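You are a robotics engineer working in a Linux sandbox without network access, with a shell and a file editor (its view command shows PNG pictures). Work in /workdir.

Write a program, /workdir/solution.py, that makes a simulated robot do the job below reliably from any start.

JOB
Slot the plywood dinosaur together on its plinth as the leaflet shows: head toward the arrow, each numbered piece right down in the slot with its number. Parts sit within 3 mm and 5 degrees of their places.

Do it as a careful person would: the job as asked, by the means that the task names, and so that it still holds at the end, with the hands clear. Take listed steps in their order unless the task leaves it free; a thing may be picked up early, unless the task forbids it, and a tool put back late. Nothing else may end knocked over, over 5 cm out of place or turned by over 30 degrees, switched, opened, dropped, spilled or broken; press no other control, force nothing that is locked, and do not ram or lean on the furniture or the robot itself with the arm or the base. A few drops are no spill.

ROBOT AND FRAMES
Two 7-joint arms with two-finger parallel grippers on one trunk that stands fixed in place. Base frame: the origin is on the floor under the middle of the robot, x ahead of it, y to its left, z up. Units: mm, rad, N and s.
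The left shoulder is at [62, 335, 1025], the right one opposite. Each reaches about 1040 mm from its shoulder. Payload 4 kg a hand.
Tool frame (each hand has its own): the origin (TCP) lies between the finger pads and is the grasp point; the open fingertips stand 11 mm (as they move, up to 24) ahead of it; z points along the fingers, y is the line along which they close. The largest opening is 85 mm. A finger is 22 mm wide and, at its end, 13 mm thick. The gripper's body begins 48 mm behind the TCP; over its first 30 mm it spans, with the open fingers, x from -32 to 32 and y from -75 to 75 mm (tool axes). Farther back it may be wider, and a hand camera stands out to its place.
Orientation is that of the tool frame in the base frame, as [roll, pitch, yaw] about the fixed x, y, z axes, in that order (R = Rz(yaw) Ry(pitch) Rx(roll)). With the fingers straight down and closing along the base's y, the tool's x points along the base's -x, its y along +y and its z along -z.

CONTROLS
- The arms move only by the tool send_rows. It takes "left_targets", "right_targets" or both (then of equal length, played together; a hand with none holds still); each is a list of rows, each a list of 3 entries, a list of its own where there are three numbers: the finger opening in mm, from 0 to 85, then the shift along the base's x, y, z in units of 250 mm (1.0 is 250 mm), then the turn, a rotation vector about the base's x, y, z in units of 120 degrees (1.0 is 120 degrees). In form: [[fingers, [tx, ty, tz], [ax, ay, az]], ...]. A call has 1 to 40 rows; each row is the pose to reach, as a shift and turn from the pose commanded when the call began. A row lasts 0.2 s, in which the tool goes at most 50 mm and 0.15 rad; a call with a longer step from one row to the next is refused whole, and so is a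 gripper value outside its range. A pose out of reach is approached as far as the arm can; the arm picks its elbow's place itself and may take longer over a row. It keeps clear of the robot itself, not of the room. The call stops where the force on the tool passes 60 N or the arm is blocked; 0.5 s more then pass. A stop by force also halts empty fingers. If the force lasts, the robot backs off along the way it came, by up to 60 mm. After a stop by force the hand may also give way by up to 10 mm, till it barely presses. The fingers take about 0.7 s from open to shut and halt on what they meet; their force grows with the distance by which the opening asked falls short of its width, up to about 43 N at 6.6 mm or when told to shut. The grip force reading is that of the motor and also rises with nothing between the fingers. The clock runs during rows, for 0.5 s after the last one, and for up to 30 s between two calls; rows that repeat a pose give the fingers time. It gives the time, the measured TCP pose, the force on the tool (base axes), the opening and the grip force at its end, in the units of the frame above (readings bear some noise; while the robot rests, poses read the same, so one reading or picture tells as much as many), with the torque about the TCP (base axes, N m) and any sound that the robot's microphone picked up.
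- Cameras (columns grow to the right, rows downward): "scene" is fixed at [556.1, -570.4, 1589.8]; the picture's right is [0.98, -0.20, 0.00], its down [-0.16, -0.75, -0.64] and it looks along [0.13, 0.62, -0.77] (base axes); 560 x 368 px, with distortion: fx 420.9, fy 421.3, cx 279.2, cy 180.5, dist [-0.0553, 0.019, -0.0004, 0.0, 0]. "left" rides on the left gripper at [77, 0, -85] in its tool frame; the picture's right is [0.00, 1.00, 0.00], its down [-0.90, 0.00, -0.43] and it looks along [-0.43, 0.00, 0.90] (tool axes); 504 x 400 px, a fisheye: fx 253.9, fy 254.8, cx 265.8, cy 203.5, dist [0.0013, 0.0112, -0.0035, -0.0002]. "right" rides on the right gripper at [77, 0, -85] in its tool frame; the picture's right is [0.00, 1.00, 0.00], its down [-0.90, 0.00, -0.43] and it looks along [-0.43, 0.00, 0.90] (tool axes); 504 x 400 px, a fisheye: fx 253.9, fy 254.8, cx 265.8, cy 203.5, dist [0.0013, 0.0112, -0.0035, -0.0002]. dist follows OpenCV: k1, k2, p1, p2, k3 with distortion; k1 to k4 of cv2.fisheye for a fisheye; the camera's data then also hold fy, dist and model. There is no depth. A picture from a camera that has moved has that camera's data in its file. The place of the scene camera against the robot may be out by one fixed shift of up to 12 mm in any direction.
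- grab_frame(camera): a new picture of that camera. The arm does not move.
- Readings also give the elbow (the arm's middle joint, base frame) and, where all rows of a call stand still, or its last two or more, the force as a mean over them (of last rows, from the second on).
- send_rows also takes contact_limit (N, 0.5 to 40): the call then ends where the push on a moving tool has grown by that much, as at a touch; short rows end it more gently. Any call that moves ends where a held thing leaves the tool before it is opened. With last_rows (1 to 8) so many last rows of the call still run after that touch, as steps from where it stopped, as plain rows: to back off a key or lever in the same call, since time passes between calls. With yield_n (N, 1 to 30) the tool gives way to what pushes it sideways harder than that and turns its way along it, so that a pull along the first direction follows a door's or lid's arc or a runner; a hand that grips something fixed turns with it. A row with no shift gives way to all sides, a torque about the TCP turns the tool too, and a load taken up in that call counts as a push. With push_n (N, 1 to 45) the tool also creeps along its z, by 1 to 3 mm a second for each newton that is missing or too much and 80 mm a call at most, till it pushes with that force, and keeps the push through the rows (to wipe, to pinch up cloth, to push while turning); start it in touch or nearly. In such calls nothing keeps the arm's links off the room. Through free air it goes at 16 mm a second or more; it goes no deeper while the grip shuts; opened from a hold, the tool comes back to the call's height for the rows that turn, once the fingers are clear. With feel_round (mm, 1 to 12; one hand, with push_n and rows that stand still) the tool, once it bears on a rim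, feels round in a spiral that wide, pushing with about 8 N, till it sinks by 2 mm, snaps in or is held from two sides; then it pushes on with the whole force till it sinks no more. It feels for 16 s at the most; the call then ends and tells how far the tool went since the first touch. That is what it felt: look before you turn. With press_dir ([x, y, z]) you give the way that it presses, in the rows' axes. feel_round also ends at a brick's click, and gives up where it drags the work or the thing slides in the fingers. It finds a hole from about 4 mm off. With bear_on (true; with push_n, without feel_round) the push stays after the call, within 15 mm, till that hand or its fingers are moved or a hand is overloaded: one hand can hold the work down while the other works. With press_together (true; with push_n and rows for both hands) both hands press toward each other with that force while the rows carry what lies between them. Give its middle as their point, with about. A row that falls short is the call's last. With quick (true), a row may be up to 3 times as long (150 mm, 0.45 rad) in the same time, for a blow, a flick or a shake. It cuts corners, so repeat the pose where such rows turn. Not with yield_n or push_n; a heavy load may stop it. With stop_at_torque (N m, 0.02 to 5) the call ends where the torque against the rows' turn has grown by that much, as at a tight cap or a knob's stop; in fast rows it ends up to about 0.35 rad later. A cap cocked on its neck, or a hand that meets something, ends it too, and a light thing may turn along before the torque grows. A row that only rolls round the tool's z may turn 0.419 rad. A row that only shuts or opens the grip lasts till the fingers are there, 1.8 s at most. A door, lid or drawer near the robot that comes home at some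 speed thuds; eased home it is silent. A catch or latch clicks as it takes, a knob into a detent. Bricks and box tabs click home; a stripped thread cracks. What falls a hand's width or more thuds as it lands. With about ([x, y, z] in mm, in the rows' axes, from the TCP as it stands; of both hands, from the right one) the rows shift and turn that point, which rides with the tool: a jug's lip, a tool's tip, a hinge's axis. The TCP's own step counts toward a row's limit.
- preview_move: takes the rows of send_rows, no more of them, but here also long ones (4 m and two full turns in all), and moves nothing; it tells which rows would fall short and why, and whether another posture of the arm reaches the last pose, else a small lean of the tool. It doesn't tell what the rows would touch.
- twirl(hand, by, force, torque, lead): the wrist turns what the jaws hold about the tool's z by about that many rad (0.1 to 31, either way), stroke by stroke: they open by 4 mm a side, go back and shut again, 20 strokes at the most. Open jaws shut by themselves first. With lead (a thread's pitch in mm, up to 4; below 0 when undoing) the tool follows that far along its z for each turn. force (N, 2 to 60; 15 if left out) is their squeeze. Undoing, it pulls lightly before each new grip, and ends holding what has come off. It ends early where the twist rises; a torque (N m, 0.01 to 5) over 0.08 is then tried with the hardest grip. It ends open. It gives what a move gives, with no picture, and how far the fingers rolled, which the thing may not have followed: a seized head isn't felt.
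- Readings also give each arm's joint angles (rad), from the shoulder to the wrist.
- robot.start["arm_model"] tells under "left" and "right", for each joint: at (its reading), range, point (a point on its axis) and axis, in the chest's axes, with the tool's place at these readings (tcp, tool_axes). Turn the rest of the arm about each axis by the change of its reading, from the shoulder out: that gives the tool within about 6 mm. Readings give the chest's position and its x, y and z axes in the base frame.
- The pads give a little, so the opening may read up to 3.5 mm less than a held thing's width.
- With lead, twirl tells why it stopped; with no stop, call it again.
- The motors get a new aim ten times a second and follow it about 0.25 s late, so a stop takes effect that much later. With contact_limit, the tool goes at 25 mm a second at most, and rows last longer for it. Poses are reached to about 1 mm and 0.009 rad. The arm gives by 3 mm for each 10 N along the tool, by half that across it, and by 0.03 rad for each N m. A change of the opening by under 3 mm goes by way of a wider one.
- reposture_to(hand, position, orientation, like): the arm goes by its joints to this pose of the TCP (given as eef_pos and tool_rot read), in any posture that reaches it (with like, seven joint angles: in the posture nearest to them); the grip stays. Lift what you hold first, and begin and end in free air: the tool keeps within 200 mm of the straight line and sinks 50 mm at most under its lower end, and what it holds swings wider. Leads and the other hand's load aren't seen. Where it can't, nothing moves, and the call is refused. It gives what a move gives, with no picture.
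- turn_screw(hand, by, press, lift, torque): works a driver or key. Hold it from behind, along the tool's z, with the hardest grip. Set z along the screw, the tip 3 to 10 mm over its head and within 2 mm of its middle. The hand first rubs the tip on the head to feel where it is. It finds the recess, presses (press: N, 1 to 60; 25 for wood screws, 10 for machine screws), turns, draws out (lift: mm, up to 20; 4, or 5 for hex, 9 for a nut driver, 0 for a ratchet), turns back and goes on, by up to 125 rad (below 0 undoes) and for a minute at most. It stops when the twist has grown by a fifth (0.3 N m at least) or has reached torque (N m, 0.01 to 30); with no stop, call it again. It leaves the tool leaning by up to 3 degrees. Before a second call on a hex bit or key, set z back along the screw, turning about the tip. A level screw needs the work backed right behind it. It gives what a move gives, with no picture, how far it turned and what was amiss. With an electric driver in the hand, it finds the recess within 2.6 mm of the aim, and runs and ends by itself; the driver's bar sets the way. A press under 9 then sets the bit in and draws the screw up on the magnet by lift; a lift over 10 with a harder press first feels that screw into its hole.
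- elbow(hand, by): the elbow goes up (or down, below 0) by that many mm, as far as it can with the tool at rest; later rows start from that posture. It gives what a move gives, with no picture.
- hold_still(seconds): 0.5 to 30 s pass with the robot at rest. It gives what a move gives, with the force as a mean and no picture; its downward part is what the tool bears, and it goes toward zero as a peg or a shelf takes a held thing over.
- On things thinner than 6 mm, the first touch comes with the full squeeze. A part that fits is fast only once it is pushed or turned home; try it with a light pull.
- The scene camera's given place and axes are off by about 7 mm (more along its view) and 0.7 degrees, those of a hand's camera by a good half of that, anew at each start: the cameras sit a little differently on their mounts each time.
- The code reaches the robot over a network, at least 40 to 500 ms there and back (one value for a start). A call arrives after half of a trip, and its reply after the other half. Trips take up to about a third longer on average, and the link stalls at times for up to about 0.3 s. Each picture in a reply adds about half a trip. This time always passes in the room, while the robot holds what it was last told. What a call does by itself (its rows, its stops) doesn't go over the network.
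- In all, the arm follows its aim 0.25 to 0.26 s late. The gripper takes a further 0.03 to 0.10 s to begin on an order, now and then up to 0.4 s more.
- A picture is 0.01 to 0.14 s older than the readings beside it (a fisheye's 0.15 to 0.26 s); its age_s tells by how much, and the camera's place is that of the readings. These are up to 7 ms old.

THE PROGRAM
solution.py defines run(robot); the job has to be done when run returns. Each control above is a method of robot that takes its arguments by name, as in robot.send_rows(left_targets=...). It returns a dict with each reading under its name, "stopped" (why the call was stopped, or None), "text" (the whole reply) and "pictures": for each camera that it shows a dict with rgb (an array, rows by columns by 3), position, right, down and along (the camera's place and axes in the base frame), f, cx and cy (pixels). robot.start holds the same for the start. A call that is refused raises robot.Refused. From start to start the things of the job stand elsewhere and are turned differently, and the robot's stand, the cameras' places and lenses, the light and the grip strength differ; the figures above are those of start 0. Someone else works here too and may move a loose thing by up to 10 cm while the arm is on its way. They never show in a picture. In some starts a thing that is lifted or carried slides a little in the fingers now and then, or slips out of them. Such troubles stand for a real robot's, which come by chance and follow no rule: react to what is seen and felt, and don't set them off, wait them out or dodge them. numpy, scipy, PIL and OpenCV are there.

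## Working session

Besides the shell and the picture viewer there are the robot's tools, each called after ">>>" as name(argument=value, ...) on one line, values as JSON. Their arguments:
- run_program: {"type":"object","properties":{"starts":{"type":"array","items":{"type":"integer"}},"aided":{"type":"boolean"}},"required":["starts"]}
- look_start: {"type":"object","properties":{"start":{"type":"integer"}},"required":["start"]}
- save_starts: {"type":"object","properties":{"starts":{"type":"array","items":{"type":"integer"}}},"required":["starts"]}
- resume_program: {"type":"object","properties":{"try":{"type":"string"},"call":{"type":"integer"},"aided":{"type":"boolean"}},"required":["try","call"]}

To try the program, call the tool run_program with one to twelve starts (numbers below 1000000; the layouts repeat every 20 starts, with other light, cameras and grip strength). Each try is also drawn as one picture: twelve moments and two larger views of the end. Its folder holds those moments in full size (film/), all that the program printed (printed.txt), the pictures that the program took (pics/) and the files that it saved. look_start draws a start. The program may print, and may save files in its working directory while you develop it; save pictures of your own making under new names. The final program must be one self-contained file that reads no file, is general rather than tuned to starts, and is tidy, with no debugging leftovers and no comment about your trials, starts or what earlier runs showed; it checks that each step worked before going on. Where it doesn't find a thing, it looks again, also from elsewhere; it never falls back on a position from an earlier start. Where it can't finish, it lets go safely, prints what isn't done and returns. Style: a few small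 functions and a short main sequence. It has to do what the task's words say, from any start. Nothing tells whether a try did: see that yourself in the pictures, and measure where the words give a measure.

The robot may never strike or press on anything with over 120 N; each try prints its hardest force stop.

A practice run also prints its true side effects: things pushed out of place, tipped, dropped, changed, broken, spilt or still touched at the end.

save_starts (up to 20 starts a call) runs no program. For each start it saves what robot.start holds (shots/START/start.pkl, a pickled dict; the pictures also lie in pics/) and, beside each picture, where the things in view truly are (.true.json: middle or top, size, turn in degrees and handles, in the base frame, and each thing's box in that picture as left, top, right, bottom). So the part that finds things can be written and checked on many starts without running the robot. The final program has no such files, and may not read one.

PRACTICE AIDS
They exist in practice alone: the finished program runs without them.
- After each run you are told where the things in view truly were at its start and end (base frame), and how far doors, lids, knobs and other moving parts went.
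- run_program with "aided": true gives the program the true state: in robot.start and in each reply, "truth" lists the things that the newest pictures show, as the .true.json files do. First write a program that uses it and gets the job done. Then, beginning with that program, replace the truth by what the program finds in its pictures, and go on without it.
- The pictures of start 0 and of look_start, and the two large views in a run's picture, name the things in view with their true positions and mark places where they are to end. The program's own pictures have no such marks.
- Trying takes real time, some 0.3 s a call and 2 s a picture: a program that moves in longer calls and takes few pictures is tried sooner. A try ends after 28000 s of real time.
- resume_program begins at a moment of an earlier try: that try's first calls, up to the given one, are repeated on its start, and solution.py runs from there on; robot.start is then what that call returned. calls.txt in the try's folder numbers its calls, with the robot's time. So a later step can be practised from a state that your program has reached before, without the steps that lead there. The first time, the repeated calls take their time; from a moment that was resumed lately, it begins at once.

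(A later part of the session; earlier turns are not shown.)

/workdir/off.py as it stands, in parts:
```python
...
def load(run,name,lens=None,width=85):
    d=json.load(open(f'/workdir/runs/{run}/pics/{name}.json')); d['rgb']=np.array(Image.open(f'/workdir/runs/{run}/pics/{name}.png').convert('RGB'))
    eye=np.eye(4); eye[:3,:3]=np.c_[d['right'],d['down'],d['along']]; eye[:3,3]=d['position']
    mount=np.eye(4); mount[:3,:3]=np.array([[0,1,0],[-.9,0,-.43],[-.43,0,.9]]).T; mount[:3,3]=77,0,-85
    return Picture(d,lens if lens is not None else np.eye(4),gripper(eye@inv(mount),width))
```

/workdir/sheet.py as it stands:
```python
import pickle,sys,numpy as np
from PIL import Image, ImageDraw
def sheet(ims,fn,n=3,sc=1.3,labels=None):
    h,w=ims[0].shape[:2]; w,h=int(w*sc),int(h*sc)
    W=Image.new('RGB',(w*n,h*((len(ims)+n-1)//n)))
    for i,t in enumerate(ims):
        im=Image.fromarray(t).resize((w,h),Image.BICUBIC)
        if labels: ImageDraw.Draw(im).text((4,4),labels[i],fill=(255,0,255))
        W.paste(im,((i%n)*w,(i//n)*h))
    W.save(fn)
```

>>> run_program(starts=[210,211,212,213,214,215,216,217,218,219])

```text
start 210: the program ran to its end; ended at 963 s after 525 calls; force stops 0; side effects: none; picture: runs/035_start210/film.png
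truly, at the start (base frame, mm): model plinth middle [680.0, -228.0, 749.0], turned -33.0 degrees; fore leg piece middle [755.0, 129.0, 790.0], turned -90.0 degrees; hind leg piece middle [755.0, 17.0, 790.0], turned -90.0 degrees; dinosaur spine middle [643.0, 125.0, 772.0], turned -90.0 degrees; horn piece middle [699.0, 96.0, 779.0], turned -90.0 degrees; neck frill middle [755.0, 243.0, 780.0], turned -90.0 degrees; shoulder rib middle [587.0, 9.0, 776.0], turned -90.0 degrees; chest rib middle [699.0, 247.0, 781.0], turned -90.0 degrees; belly rib middle [699.0, 11.0, 785.0], turned -90.0 degrees; flank rib middle [587.0, 247.0, 778.0], turned -90.0 degrees; loin rib middle [587.0, 155.0, 773.0], turned -90.0 degrees; large tail bone middle [699.0, 157.0, 769.0], turned -90.0 degrees; small tail bone middle [587.0, 83.0, 767.0], turned -90.0 degrees; green plug middle [562.0, 416.0, 746.0], turned 180.0 degrees; planet gear middle [596.0, -480.0, 747.0], turned -90.0 degrees; blue plug middle [605.0, 438.0, 746.0], turned 180.0 degrees
truly, at the end (base frame, mm): model plinth middle [616.0, -153.0, 749.0], turned -128.0 degrees; fore leg piece middle [655.0, -104.0, 789.0], turned -38.0 degrees; hind leg piece middle [577.0, -203.0, 789.0], turned -38.0 degrees; dinosaur spine middle [616.0, -154.0, 824.0], turned -128.0 degrees; horn piece middle [684.0, -68.0, 846.0], turned -38.0 degrees; neck frill middle [671.0, -85.0, 842.0], turned -38.0 degrees; shoulder rib middle [643.0, -121.0, 830.0], turned -38.0 degrees; chest rib middle [629.0, -137.0, 828.0], turned -39.0 degrees; belly rib middle [616.0, -153.0, 826.0], turned -39.0 degrees; flank rib middle [603.0, -170.0, 831.0], turned -39.0 degrees; loin rib middle [590.0, -186.0, 833.0], turned -39.0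 degrees; large tail bone middle [562.0, -221.0, 826.0], turned -39.0 degrees; small tail bone middle [548.0, -239.0, 821.0], turned -38.0 degrees; green plug middle [562.0, 416.0, 746.0], turned 180.0 degrees; blue plug middle [605.0, 438.0, 746.0], turned 180.0 degrees; planet gear middle [596.0, -480.0, 747.0], turned -90.0 degrees
The dinosaur is complete.

start 211: the program ran to its end; ended at 873 s after 504 calls; force stops 0; side effects: none; picture: runs/035_start211/film.png
truly, at the start (base frame, mm): model plinth middle [674.0, -292.0, 749.0], turned -145.0 degrees; fore leg piece middle [755.0, 129.0, 790.0], turned -90.0 degrees; hind leg piece middle [755.0, 17.0, 790.0], turned -90.0 degrees; dinosaur spine middle [643.0, 125.0, 772.0], turned -90.0 degrees; horn piece middle [699.0, 96.0, 779.0], turned -90.0 degrees; neck frill middle [755.0, 243.0, 780.0], turned -90.0 degrees; shoulder rib middle [587.0, 9.0, 776.0], turned -90.0 degrees; chest rib middle [699.0, 247.0, 781.0], turned -90.0 degrees; belly rib middle [699.0, 11.0, 785.0], turned -90.0 degrees; flank rib middle [587.0, 247.0, 778.0], turned -90.0 degrees; loin rib middle [587.0, 155.0, 773.0], turned -90.0 degrees; large tail bone middle [699.0, 157.0, 769.0], turned -90.0 degrees; small tail bone middle [587.0, 83.0, 767.0], turned -90.0 degrees; green plug middle [562.0, 416.0, 746.0], turned 180.0 degrees; blue plug middle [605.0, 438.0, 746.0], turned 180.0 degrees; yellow plug middle [691.0, 406.0, 746.0], turned 180.0 degrees
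truly, at the end (base frame, mm): model plinth middle [622.0, -164.0, 749.0], turned -135.0 degrees; fore leg piece middle [667.0, -120.0, 789.0], turned -45.0 degrees; hind leg piece middle [577.0, -208.0, 789.0], turned -46.0 degrees; dinosaur spine middle [621.0, -165.0, 824.0], turned -136.0 degrees; horn piece middle [700.0, -88.0, 846.0], turned -46.0 degrees; neck frill middle [684.0, -103.0, 842.0], turned -45.0 degrees; shoulder rib middle [652.0, -135.0, 830.0], turned -46.0 degrees; chest rib middle [637.0, -150.0, 828.0], turned -46.0 degrees; belly rib middle [622.0, -164.0, 826.0], turned -46.0 degrees; flank rib middle [607.0, -179.0, 831.0], turned -46.0 degrees; loin rib middle [592.0, -194.0, 833.0], turned -46.0 degrees; large tail bone middle [560.0, -225.0, 826.0], turned -46.0 degrees; small tail bone middle [544.0, -240.0, 821.0], turned -46.0 degrees; green plug middle [562.0, 416.0, 746.0], turned 180.0 degrees; blue plug middle [605.0, 438.0, 746.0], turned 180.0 degrees; planet gear middle [596.0, -480.0, 747.0], turned -90.0 degrees
The dinosaur is complete.

start 212: the program ran to its end; ended at 1056 s after 597 calls; force stops 0; side effects: none; picture: runs/035_start212/film.png
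truly, at the start (base frame, mm): model plinth middle [656.0, -92.0, 749.0], turned 50.0 degrees; fore leg piece middle [755.0, 229.0, 790.0], turned -90.0 degrees; hind leg piece middle [755.0, 117.0, 790.0], turned -90.0 degrees; dinosaur spine middle [643.0, 225.0, 772.0], turned -90.0 degrees; horn piece middle [699.0, 196.0, 779.0], turned -90.0 degrees; neck frill middle [755.0, 343.0, 780.0], turned -90.0 degrees; shoulder rib middle [587.0, 109.0, 776.0], turned -90.0 degrees; chest rib middle [699.0, 347.0, 781.0], turned -90.0 degrees; belly rib middle [699.0, 111.0, 785.0], turned -90.0 degrees; flank rib middle [587.0, 347.0, 778.0], turned -90.0 degrees; loin rib middle [587.0, 255.0, 773.0], turned -90.0 degrees; large tail bone middle [699.0, 257.0, 769.0], turned -90.0 degrees; small tail bone middle [587.0, 183.0, 767.0], turned -90.0 degrees; green plug middle [562.0, 516.0, 746.0], turned 180.0 degrees; planet gear middle [596.0, -380.0, 747.0], turned -90.0 degrees; blue plug middle [605.0, 538.0, 746.0], turned 180.0 degrees
truly, at the end (base frame, mm): model plinth middle [629.0, -57.0, 749.0], turned -134.0 degrees; fore leg piece middle [673.0, -11.0, 789.0], turned -44.0 degrees; hind leg piece middle [585.0, -102.0, 789.0], turned -44.0 degrees; dinosaur spine middle [629.0, -57.0, 824.0], turned -134.0 degrees; horn piece middle [705.0, 22.0, 846.0], turned -45.0 degrees; neck frill middle [690.0, 6.0, 842.0], turned -44.0 degrees; shoulder rib middle [658.0, -26.0, 830.0], turned -44.0 degrees; chest rib middle [644.0, -42.0, 828.0], turned -45.0 degrees; belly rib middle [629.0, -57.0, 826.0], turned -45.0 degrees; flank rib middle [615.0, -72.0, 831.0], turned -45.0 degrees; loin rib middle [600.0, -87.0, 833.0], turned -44.0 degrees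; large tail bone middle [569.0, -119.0, 826.0], turned -44.0 degrees; small tail bone middle [553.0, -135.0, 821.0], turned -45.0 degrees; planet gear middle [596.0, -380.0, 747.0], turned -90.0 degrees; green plug middle [562.0, 516.0, 746.0], turned 180.0 degrees; ring gear middle [611.0, -500.0, 747.0], turned -90.0 degrees
The dinosaur is complete.

start 213: the program ran to its end; ended at 927 s after 531 calls; force stops 0; side effects: none; picture: runs/035_start213/film.png
truly, at the start (base frame, mm): model plinth middle [627.0, -223.0, 749.0], turned 73.0 degrees; fore leg piece middle [755.0, 129.0, 790.0], turned -90.0 degrees; hind leg piece middle [755.0, 17.0, 790.0], turned -90.0 degrees; dinosaur spine middle [643.0, 125.0, 772.0], turned -90.0 degrees; horn piece middle [699.0, 96.0, 779.0], turned -90.0 degrees; neck frill middle [755.0, 243.0, 780.0], turned -90.0 degrees; shoulder rib middle [587.0, 9.0, 776.0], turned -90.0 degrees; chest rib middle [699.0, 247.0, 781.0], turned -90.0 degrees; belly rib middle [699.0, 11.0, 785.0], turned -90.0 degrees; flank rib middle [587.0, 247.0, 778.0], turned -90.0 degrees; loin rib middle [587.0, 155.0, 773.0], turned -90.0 degrees; large tail bone middle [699.0, 157.0, 769.0], turned -90.0 degrees; small tail bone middle [587.0, 83.0, 767.0], turned -90.0 degrees; green plug middle [562.0, 416.0, 746.0], turned 180.0 degrees; blue plug middle [605.0, 438.0, 746.0], turned 180.0 degrees; yellow plug middle [691.0, 406.0, 746.0], turned 180.0 degrees
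truly, at the end (base frame, mm): model plinth middle [628.0, -161.0, 749.0], turned -134.0 degrees; fore leg piece middle [672.0, -116.0, 789.0], turned -44.0 degrees; hind leg piece middle [584.0, -206.0, 789.0], turned -44.0 degrees; dinosaur spine middle [628.0, -162.0, 824.0], turned -135.0 degrees; horn piece middle [705.0, -84.0, 846.0], turned -45.0 degrees; neck frill middle [689.0, -99.0, 842.0], turned -44.0 degrees; shoulder rib middle [658.0, -131.0, 830.0], turned -44.0 degrees; chest rib middle [643.0, -146.0, 828.0], turned -45.0 degrees; belly rib middle [628.0, -161.0, 826.0], turned -45.0 degrees; flank rib middle [614.0, -176.0, 831.0], turned -44.0 degrees; loin rib middle [599.0, -191.0, 833.0], turned -45.0 degrees; large tail bone middle [567.0, -223.0, 826.0], turned -45.0 degrees; small tail bone middle [552.0, -239.0, 821.0], turned -44.0 degrees; green plug middle [562.0, 416.0, 746.0], turned 180.0 degrees; blue plug middle [605.0, 438.0, 746.0], turned 180.0 degrees; planet gear middle [596.0, -480.0, 747.0], turned -90.0 degrees
The dinosaur is complete.

start 214: the program ran to its end; ended at 1032 s after 546 calls; force stops 0; side effects: none; picture: runs/035_start214/film.png
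truly, at the start (base frame, mm): model plinth middle [667.0, -218.0, 749.0], turned 125.0 degrees; fore leg piece middle [755.0, 179.0, 790.0], turned -90.0 degrees; hind leg piece middle [755.0, 67.0, 790.0], turned -90.0 degrees; dinosaur spine middle [643.0, 175.0, 772.0], turned -90.0 degrees; horn piece middle [699.0, 146.0, 779.0], turned -90.0 degrees; neck frill middle [755.0, 293.0, 780.0], turned -90.0 degrees; shoulder rib middle [587.0, 59.0, 776.0], turned -90.0 degrees; chest rib middle [699.0, 297.0, 781.0], turned -90.0 degrees; belly rib middle [699.0, 61.0, 785.0], turned -90.0 degrees; flank rib middle [587.0, 297.0, 778.0], turned -90.0 degrees; loin rib middle [587.0, 205.0, 773.0], turned -90.0 degrees; large tail bone middle [699.0, 207.0, 769.0], turned -90.0 degrees; small tail bone middle [587.0, 133.0, 767.0], turned -90.0 degrees; green plug middle [562.0, 466.0, 746.0], turned 180.0 degrees; blue plug middle [605.0, 488.0, 746.0], turned 180.0 degrees; yellow plug middle [691.0, 456.0, 746.0], turned 180.0 degrees
truly, at the end (base frame, mm): model plinth middle [623.0, -113.0, 749.0], turned -135.0 degrees; fore leg piece middle [668.0, -68.0, 789.0], turned -45.0 degrees; hind leg piece middle [579.0, -157.0, 789.0], turned -45.0 degrees; dinosaur spine middle [623.0, -113.0, 824.0], turned -135.0 degrees; horn piece middle [700.0, -35.0, 846.0], turned -45.0 degrees; neck frill middle [684.0, -51.0, 842.0], turned -44.0 degrees; shoulder rib middle [653.0, -83.0, 830.0], turned -45.0 degrees; chest rib middle [638.0, -98.0, 828.0], turned -45.0 degrees; belly rib middle [623.0, -113.0, 826.0], turned -45.0 degrees; flank rib middle [608.0, -127.0, 831.0], turned -44.0 degrees; loin rib middle [594.0, -142.0, 833.0], turned -45.0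 degrees; large tail bone middle [562.0, -174.0, 826.0], turned -45.0 degrees; small tail bone middle [547.0, -190.0, 821.0], turned -45.0 degrees; green plug middle [562.0, 466.0, 746.0], turned 180.0 degrees; planet gear middle [596.0, -430.0, 747.0], turned -90.0 degrees; blue plug middle [605.0, 488.0, 746.0], turned 180.0 degrees
The dinosaur is complete.

start 215: the program ran to its end; ended at 924 s after 513 calls; force stops 0; side effects: none; picture: runs/035_start215/film.png
truly, at the start (base frame, mm): model plinth middle [716.0, -261.0, 749.0], turned 158.0 degrees; fore leg piece middle [755.0, 129.0, 790.0], turned -90.0 degrees; hind leg piece middle [755.0, 17.0, 790.0], turned -90.0 degrees; dinosaur spine middle [643.0, 125.0, 772.0], turned -90.0 degrees; horn piece middle [699.0, 96.0, 779.0], turned -90.0 degrees; neck frill middle [755.0, 243.0, 780.0], turned -90.0 degrees; shoulder rib middle [587.0, 9.0, 776.0], turned -90.0 degrees; chest rib middle [699.0, 247.0, 781.0], turned -90.0 degrees; belly rib middle [699.0, 11.0, 785.0], turned -90.0 degrees; flank rib middle [587.0, 247.0, 778.0], turned -90.0 degrees; loin rib middle [587.0, 155.0, 773.0], turned -90.0 degrees; large tail bone middle [699.0, 157.0, 769.0], turned -90.0 degrees; small tail bone middle [587.0, 83.0, 767.0], turned -90.0 degrees; green plug middle [562.0, 416.0, 746.0], turned 180.0 degrees; blue plug middle [605.0, 438.0, 746.0], turned 180.0 degrees; yellow plug middle [691.0, 406.0, 746.0], turned 180.0 degrees
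truly, at the end (base frame, mm): model plinth middle [624.0, -167.0, 749.0], turned -137.0 degrees; fore leg piece middle [670.0, -125.0, 789.0], turned -47.0 degrees; hind leg piece middle [577.0, -210.0, 789.0], turned -47.0 degrees; dinosaur spine middle [623.0, -168.0, 824.0], turned -137.0 degrees; horn piece middle [703.0, -93.0, 846.0], turned -47.0 degrees; neck frill middle [687.0, -108.0, 842.0], turned -47.0 degrees; shoulder rib middle [654.0, -139.0, 830.0], turned -47.0 degrees; chest rib middle [639.0, -153.0, 828.0], turned -48.0 degrees; belly rib middle [624.0, -167.0, 826.0], turned -47.0 degrees; flank rib middle [608.0, -182.0, 831.0], turned -47.0 degrees; loin rib middle [593.0, -196.0, 833.0], turned -47.0 degrees; large tail bone middle [560.0, -226.0, 826.0], turned -47.0 degrees; small tail bone middle [544.0, -242.0, 821.0], turned -47.0 degrees; green plug middle [562.0, 416.0, 746.0], turned 180.0 degrees; blue plug middle [605.0, 438.0, 746.0], turned 180.0 degrees; planet gear middle [596.0, -480.0, 747.0], turned -90.0 degrees
The dinosaur is complete.

start 216: the program ran to its end; ended at 905 s after 514 calls; force stops 0; side effects: none; picture: runs/035_start216/film.png
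truly, at the start (base frame, mm): model plinth middle [666.0, -222.0, 749.0], turned -171.0 degrees; fore leg piece middle [755.0, 129.0, 790.0], turned -90.0 degrees; hind leg piece middle [755.0, 17.0, 790.0], turned -90.0 degrees; dinosaur spine middle [643.0, 125.0, 772.0], turned -90.0 degrees; horn piece middle [699.0, 96.0, 779.0], turned -90.0 degrees; neck frill middle [755.0, 243.0, 780.0], turned -90.0 degrees; shoulder rib middle [587.0, 9.0, 776.0], turned -90.0 degrees; chest rib middle [699.0, 247.0, 781.0], turned -90.0 degrees; belly rib middle [699.0, 11.0, 785.0], turned -90.0 degrees; flank rib middle [587.0, 247.0, 778.0], turned -90.0 degrees; loin rib middle [587.0, 155.0, 773.0], turned -90.0 degrees; large tail bone middle [699.0, 157.0, 769.0], turned -90.0 degrees; small tail bone middle [587.0, 83.0, 767.0], turned -90.0 degrees; green plug middle [562.0, 416.0, 746.0], turned 180.0 degrees; blue plug middle [605.0, 438.0, 746.0], turned 180.0 degrees; yellow plug middle [691.0, 406.0, 746.0], turned 180.0 degrees
truly, at the end (base frame, mm): model plinth middle [626.0, -157.0, 749.0], turned -133.0 degrees; fore leg piece middle [669.0, -111.0, 789.0], turned -43.0 degrees; hind leg piece middle [583.0, -203.0, 789.0], turned -43.0 degrees; dinosaur spine middle [625.0, -158.0, 824.0], turned -133.0 degrees; horn piece middle [701.0, -78.0, 846.0], turned -43.0 degrees; neck frill middle [686.0, -94.0, 842.0], turned -43.0 degrees; shoulder rib middle [655.0, -127.0, 830.0], turned -43.0 degrees; chest rib middle [640.0, -142.0, 828.0], turned -43.0 degrees; belly rib middle [626.0, -157.0, 826.0], turned -43.0 degrees; flank rib middle [612.0, -173.0, 831.0], turned -44.0 degrees; loin rib middle [597.0, -188.0, 833.0], turned -43.0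 degrees; large tail bone middle [567.0, -221.0, 826.0], turned -44.0 degrees; small tail bone middle [551.0, -237.0, 821.0], turned -43.0 degrees; green plug middle [562.0, 416.0, 746.0], turned 180.0 degrees; blue plug middle [605.0, 438.0, 746.0], turned 180.0 degrees; planet gear middle [596.0, -480.0, 747.0], turned -90.0 degrees
The dinosaur is complete.

start 217: the program ran to its end; ended at 1096 s after 550 calls; force stops 0; side effects: none; picture: runs/035_start217/film.png
truly, at the start (base frame, mm): model plinth middle [704.0, -268.0, 749.0], turned 12.0 degrees; fore leg piece middle [755.0, 129.0, 790.0], turned -90.0 degrees; hind leg piece middle [755.0, 17.0, 790.0], turned -90.0 degrees; dinosaur spine middle [643.0, 125.0, 772.0], turned -90.0 degrees; horn piece middle [699.0, 96.0, 779.0], turned -90.0 degrees; neck frill middle [755.0, 243.0, 780.0], turned -90.0 degrees; shoulder rib middle [587.0, 9.0, 776.0], turned -90.0 degrees; chest rib middle [699.0, 247.0, 781.0], turned -90.0 degrees; belly rib middle [699.0, 11.0, 785.0], turned -90.0 degrees; flank rib middle [587.0, 247.0, 778.0], turned -90.0 degrees; loin rib middle [587.0, 155.0, 773.0], turned -90.0 degrees; large tail bone middle [699.0, 157.0, 769.0], turned -90.0 degrees; small tail bone middle [587.0, 83.0, 767.0], turned -90.0 degrees; green plug middle [562.0, 416.0, 746.0], turned 180.0 degrees; blue plug middle [605.0, 438.0, 746.0], turned 180.0 degrees; yellow plug middle [691.0, 406.0, 746.0], turned 180.0 degrees
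truly, at the end (base frame, mm): model plinth middle [623.0, -163.0, 749.0], turned -130.0 degrees; fore leg piece middle [665.0, -115.0, 789.0], turned -40.0 degrees; hind leg piece middle [583.0, -211.0, 789.0], turned -40.0 degrees; dinosaur spine middle [623.0, -163.0, 824.0], turned -131.0 degrees; horn piece middle [695.0, -80.0, 846.0], turned -41.0 degrees; neck frill middle [680.0, -96.0, 842.0], turned -40.0 degrees; shoulder rib middle [651.0, -131.0, 830.0], turned -41.0 degrees; chest rib middle [637.0, -147.0, 828.0], turned -41.0 degrees; belly rib middle [624.0, -163.0, 826.0], turned -41.0 degrees; flank rib middle [610.0, -179.0, 831.0], turned -41.0 degrees; loin rib middle [596.0, -195.0, 833.0], turned -41.0 degrees; large tail bone middle [567.0, -229.0, 826.0], turned -41.0 degrees; small tail bone middle [553.0, -246.0, 821.0], turned -40.0 degrees; green plug middle [562.0, 416.0, 746.0], turned 180.0 degrees; blue plug middle [605.0, 438.0, 746.0], turned 180.0 degrees; planet gear middle [596.0, -480.0, 747.0], turned -90.0 degrees
The dinosaur is complete.

start 218: the program ran to its end; ended at 6030 s after 1806 calls; force stops 0; side effects: none; picture: runs/035_start218/film.png
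truly, at the start (base frame, mm): model plinth middle [712.0, -217.0, 749.0], turned -4.0 degrees; fore leg piece middle [755.0, 129.0, 790.0], turned -90.0 degrees; hind leg piece middle [755.0, 17.0, 790.0], turned -90.0 degrees; dinosaur spine middle [643.0, 125.0, 772.0], turned -90.0 degrees; horn piece middle [699.0, 96.0, 779.0], turned -90.0 degrees; neck frill middle [755.0, 243.0, 780.0], turned -90.0 degrees; shoulder rib middle [587.0, 9.0, 776.0], turned -90.0 degrees; chest rib middle [699.0, 247.0, 781.0], turned -90.0 degrees; belly rib middle [699.0, 11.0, 785.0], turned -90.0 degrees; flank rib middle [587.0, 247.0, 778.0], turned -90.0 degrees; loin rib middle [587.0, 155.0, 773.0], turned -90.0 degrees; large tail bone middle [699.0, 157.0, 769.0], turned -90.0 degrees; small tail bone middle [587.0, 83.0, 767.0], turned -90.0 degrees; green plug middle [562.0, 416.0, 746.0], turned 180.0 degrees; blue plug middle [605.0, 438.0, 746.0], turned 180.0 degrees; yellow plug middle [691.0, 406.0, 746.0], turned 180.0 degrees
truly, at the end (base frame, mm): model plinth middle [620.0, -159.0, 749.0], turned -128.0 degrees; fore leg piece middle [659.0, -110.0, 789.0], turned -38.0 degrees; hind leg piece middle [581.0, -209.0, 789.0], turned -38.0 degrees; dinosaur spine middle [620.0, -160.0, 824.0], turned -128.0 degrees; horn piece middle [688.0, -74.0, 846.0], turned -37.0 degrees; neck frill middle [674.0, -91.0, 842.0], turned -37.0 degrees; shoulder rib middle [647.0, -126.0, 830.0], turned -38.0 degrees; chest rib middle [633.0, -143.0, 828.0], turned -38.0 degrees; belly rib middle [620.0, -159.0, 826.0], turned -38.0 degrees; flank rib middle [608.0, -176.0, 831.0], turned -38.0 degrees; loin rib middle [594.0, -192.0, 833.0], turned -38.0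 degrees; large tail bone middle [567.0, -228.0, 826.0], turned -38.0 degrees; small tail bone middle [553.0, -245.0, 821.0], turned -38.0 degrees; planet gear middle [596.0, -480.0, 747.0], turned -90.0 degrees; planet gear middle [681.0, -485.0, 747.0], turned -83.0 degrees; ring gear middle [611.0, -600.0, 747.0], turned -90.0 degrees
Trouble: the model or the large tail bone (8) isn't where it should be.
Trouble: the left hand was stopped on its way.
Trouble: the left hand was stopped on its way.
Trouble: the left hand was stopped on its way.
The dinosaur is complete.

start 219: the program ran to its end; ended at 1028 s after 521 calls; force stops 0; side effects: none; picture: runs/035_start219/film.png
truly, at the start (base frame, mm): model plinth middle [702.0, -246.0, 749.0], turned -101.0 degrees; fore leg piece middle [755.0, 79.0, 790.0], turned -90.0 degrees; hind leg piece middle [755.0, -33.0, 790.0], turned -90.0 degrees; dinosaur spine middle [643.0, 75.0, 772.0], turned -90.0 degrees; horn piece middle [699.0, 46.0, 779.0], turned -90.0 degrees; neck frill middle [755.0, 193.0, 780.0], turned -90.0 degrees; shoulder rib middle [587.0, -41.0, 776.0], turned -90.0 degrees; chest rib middle [699.0, 197.0, 781.0], turned -90.0 degrees; belly rib middle [699.0, -39.0, 785.0], turned -90.0 degrees; flank rib middle [587.0, 197.0, 778.0], turned -90.0 degrees; loin rib middle [587.0, 105.0, 773.0], turned -90.0 degrees; large tail bone middle [699.0, 107.0, 769.0], turned -90.0 degrees; small tail bone middle [587.0, 33.0, 767.0], turned -90.0 degrees; green plug middle [562.0, 366.0, 746.0], turned 180.0 degrees; blue plug middle [605.0, 388.0, 746.0], turned 180.0 degrees; yellow plug middle [691.0, 356.0, 746.0], turned 180.0 degrees
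truly, at the end (base frame, mm): model plinth middle [624.0, -208.0, 749.0], turned -127.0 degrees; fore leg piece middle [662.0, -158.0, 789.0], turned -37.0 degrees; hind leg piece middle [585.0, -258.0, 789.0], turned -37.0 degrees; dinosaur spine middle [623.0, -209.0, 824.0], turned -128.0 degrees; horn piece middle [690.0, -122.0, 846.0], turned -38.0 degrees; neck frill middle [677.0, -139.0, 842.0], turned -37.0 degrees; shoulder rib middle [649.0, -175.0, 830.0], turned -38.0 degrees; chest rib middle [637.0, -191.0, 828.0], turned -38.0 degrees; belly rib middle [624.0, -208.0, 826.0], turned -39.0 degrees; flank rib middle [611.0, -225.0, 831.0], turned -38.0 degrees; loin rib middle [598.0, -241.0, 833.0], turned -38.0 degrees; large tail bone middle [571.0, -277.0, 826.0], turned -37.0 degrees; small tail bone middle [557.0, -294.0, 821.0], turned -38.0 degrees; green plug middle [562.0, 366.0, 746.0], turned 180.0 degrees; blue plug middle [605.0, 388.0, 746.0], turned 180.0 degrees; red plug middle [648.0, 402.0, 746.0], turned 180.0 degrees
The dinosaur is complete.
```

```bash
cd /workdir; head -3 runs/035_start218/calls.txt | cut -c1-200; grep -n -i -E "stop|thud|left the" runs/035_start218/calls.txt | cut -c1-200 | head -20; ls runs/035_start218/ ; ls runs/035_start218/pics | grep png | awk -F_ '$1>395 && $1<480' | tr '\n' ' '
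```

```text
1 1.1 s send_rows
2 8.8 s reposture_to
3 9.9 s send_rows
calls.txt
film
film.png
pics
printed.txt
solution.py
398_left.png 399_right.png 401_left.png 402_right.png 411_left.png 412_right.png 417_left.png 430_left.png 431_right.png 433_left.png 434_right.png 445_left.png 446_right.png 450_left.png 462_left.png 463_right.png 465_left.png 466_right.png 476_left.png 477_right.png 
```

```bash
cd /workdir && python - <<'E'
import json,glob
out=[]
for f in sorted(glob.glob('runs/035_start218/pics/*.json'), key=lambda f:int(f.split('/')[-1].split('_')[0])):
    n=int(f.split('/')[-1].split('_')[0])
    if 340<n<800 and 'true' not in f:
        d=json.load(open(f)); p=d['position']
        out.append(f"{f.split('/')[-1][:-5]}{[round(x) for x in p]}".replace(' ',''))
print(' '.join(out))
E
```

```text
350_left[659,-165,1030] 351_right[585,-290,938] 355_left[558,12,945] 366_left[648,-182,1039] 367_right[574,-307,935] 370_left[648,-180,1006] 371_right[574,-307,935] 381_left[648,-182,1031] 382_right[574,-307,935] 386_left[447,247,944] 398_left[634,-198,1039] 399_right[562,-324,945] 401_left[634,-198,1007] 402_right[562,-324,945] 411_left[635,-196,1031] 412_right[562,-324,945] 417_left[446,157,944] 430_left[621,-213,1036] 431_right[548,-341,954] 433_left[620,-213,1005] 434_right[548,-341,954] 445_left[619,-214,1028] 446_right[548,-341,954] 450_left[558,155,944] 462_left[593,-251,1028] 463_right[519,-376,953] 465_left[590,-248,999] 466_right[519,-376,953] 476_left[594,-250,1019] 477_right[519,-376,953] 487_right[604,-158,1126] 492_left[558,156,946] 496_left[603,200,1126] 500_left[474,233,949] 502_left[477,121,948] 504_left[477,13,951] 507_left[590,13,950] 509_left[589,123,950] 511_left[585,235,947] 515_left[559,154,946] 519_left[522,181,1020] 524_left[521,58,1022] 528_left[510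,3,1022] 532_left[566,113,1019] 537_left[523,298,1020] 541_left[523,420,1022] 546_left[522,-59,1022] 550_left[510,-114,1021] 554_left[563,-8,1022] 560_right[520,-171,1020] 565_right[521,-290,1021] 569_right[519,-410,1019] 574_right[522,-51,1021] 578_right[508,4,1020] 582_right[563,-101,1021] 588_left[623,318,1019] 593_left[623,199,1019] 597_left[622,436,1020] 601_left[543,412,1019] 605_left[690,409,1014] 610_left[623,560,1019] 614_left[622,78,1019] 618_left[544,51,1018] 622_left[710,65,1018] 629_right[622,-308,1019] 633_right[542,-283,1018] 637_right[704,-288,1019] 641_right[621,-429,1018] 646_right[623,-549,1017] 650_right[543,-524,1018] 654_right[678,-507,1008] 658_right[624,-188,1017] 665_left[443,126,938] 679_left[442,5,938] 694_left[461,-79,937] 698_left[482,97,941] 712_left[466,227,939] 716_left[490,377,938] 721_left[463,279,941] 725_left[470,462,938] 729_left[442,-116,938] 733_left[462,-201,938] 737_left[469,-16,937] 754_right[443,-118,938] 768_right[464,-216,938] 772_right[491,-364,937] 787_right[443,4,937] 796_left[594,-248,1012] 797_right[519,-378,954] 798_left[594,-248,1012] 799_right[519,-378,954]
```

```bash
cd /workdir && python - <<'E'
from sheet import *
n=['462_left','463_right','465_left','466_right','476_left','477_right','796_left','797_right']
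sheet([np.array(Image.open(f'runs/035_start218/pics/{k}.png').convert('RGB')) for k in n],'v/a.png',4,1.0,n)
E
sed -n 460,482p runs/035_start218/calls.txt | tr '\n' ';'; sed -n 790,815p runs/035_start218/calls.txt | tr '\n' ';'
```

```text
460 904.7 s send_rows;461 905.0 s grab_frame;462 908.6 s send_rows;463 911.2 s reposture_to;464 913.2 s send_rows;465 913.4 s grab_frame;466 915.6 s send_rows;467 918.6 s reposture_to;468 920.2 s send_rows;469 920.4 s grab_frame;470 949.8 s send_rows;471 952.9 s reposture_to;472 954.5 s send_rows;473 954.8 s grab_frame;474 982.7 s send_rows;475 985.8 s reposture_to;476 987.4 s send_rows;477 987.6 s grab_frame;478 989.5 s send_rows;479 996.3 s reposture_to;480 997.9 s send_rows;481 998.1 s grab_frame;482 1000.0 s send_rows;790 2397.6 s send_rows;791 2399.6 s reposture_to;792 2401.3 s send_rows;793 2401.6 s grab_frame;794 2426.7 s send_rows;795 2432.7 s reposture_to;796 2434.3 s send_rows;797 2434.6 s grab_frame;798 2463.0 s send_rows;799 2466.1 s reposture_to;800 2467.7 s send_rows;801 2467.9 s grab_frame;802 2469.6 s send_rows;803 2476.4 s reposture_to;804 2478.0 s send_rows;805 2478.2 s grab_frame;806 2480.1 s send_rows;807 2483.1 s reposture_to;808 2484.2 s send_rows;809 2490.3 s reposture_to;810 2491.9 s send_rows;811 2492.1 s grab_frame;812 2519.9 s send_rows;813 2522.2 s reposture_to;814 2523.9 s send_rows;815 2524.2 s grab_frame;
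```

View /workdir/v/a.png

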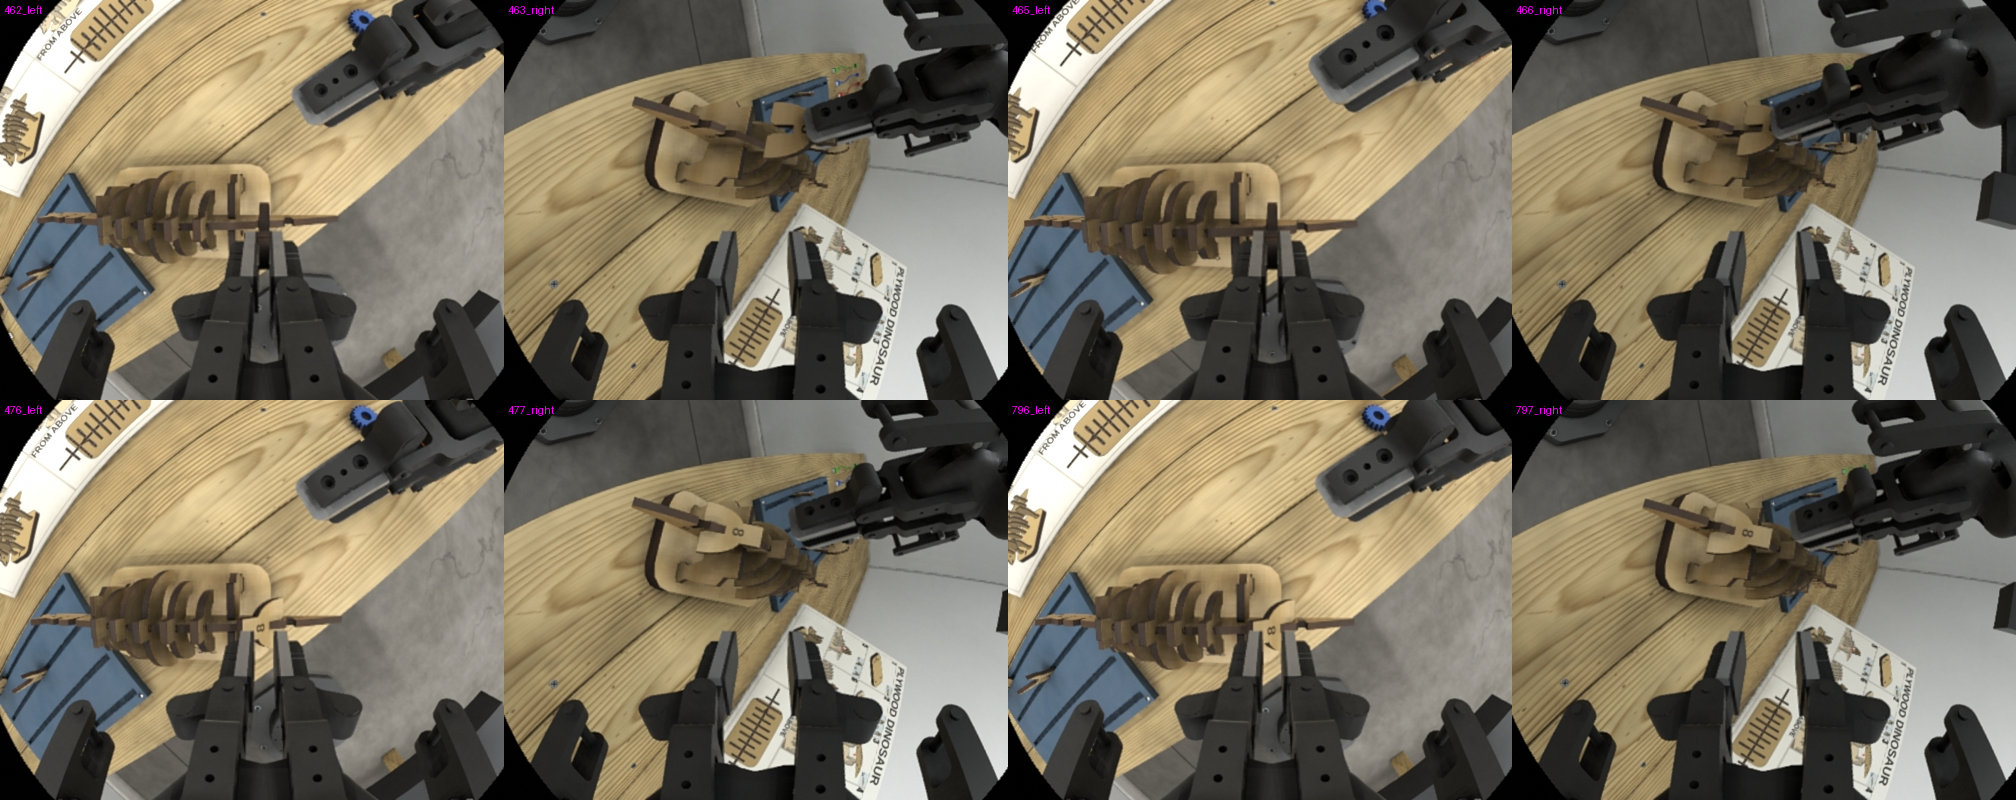

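```bash
cd /workdir && python - <<'E'
import json,glob
out=[];prev=None;pairs=[]
fs=[f for f in sorted(glob.glob('runs/035_start218/pics/*.json'), key=lambda f:int(f.split('/')[-1].split('_')[0])) if 'true' not in f]
names=[f.split('/')[-1][:-5] for f in fs]
for a,b in zip(names,names[1:]):
    if int(a.split('_')[0])+1==int(b.split('_')[0]) and 'left' in a and int(a.split('_')[0])>780: pairs.append((a,b))
print(pairs[:14])
from sheet import *
n=[x for p in pairs[1:9:2] for x in p]
def crop(k):
    im=np.array(Image.open(f'runs/035_start218/pics/{k}.png').convert('RGB'))
    return im[140:300,170:370] if 'left' in k else im[60:220,130:330]
sheet([crop(k) for k in n],'v/a.png',4,2.4,n)
E
```

```text
[('796_left', '797_right'), ('798_left', '799_right'), ('1143_left', '1144_right'), ('1145_left', '1146_right'), ('1449_left', '1450_right'), ('1451_left', '1452_right'), ('1773_left', '1774_right'), ('1775_left', '1776_right'), ('1792_left', '1793_right'), ('1795_left', '1796_right'), ('1806_left', '1807_right'), ('1822_left', '1823_right'), ('1825_left', '1826_right'), ('1836_left', '1837_right')]
```

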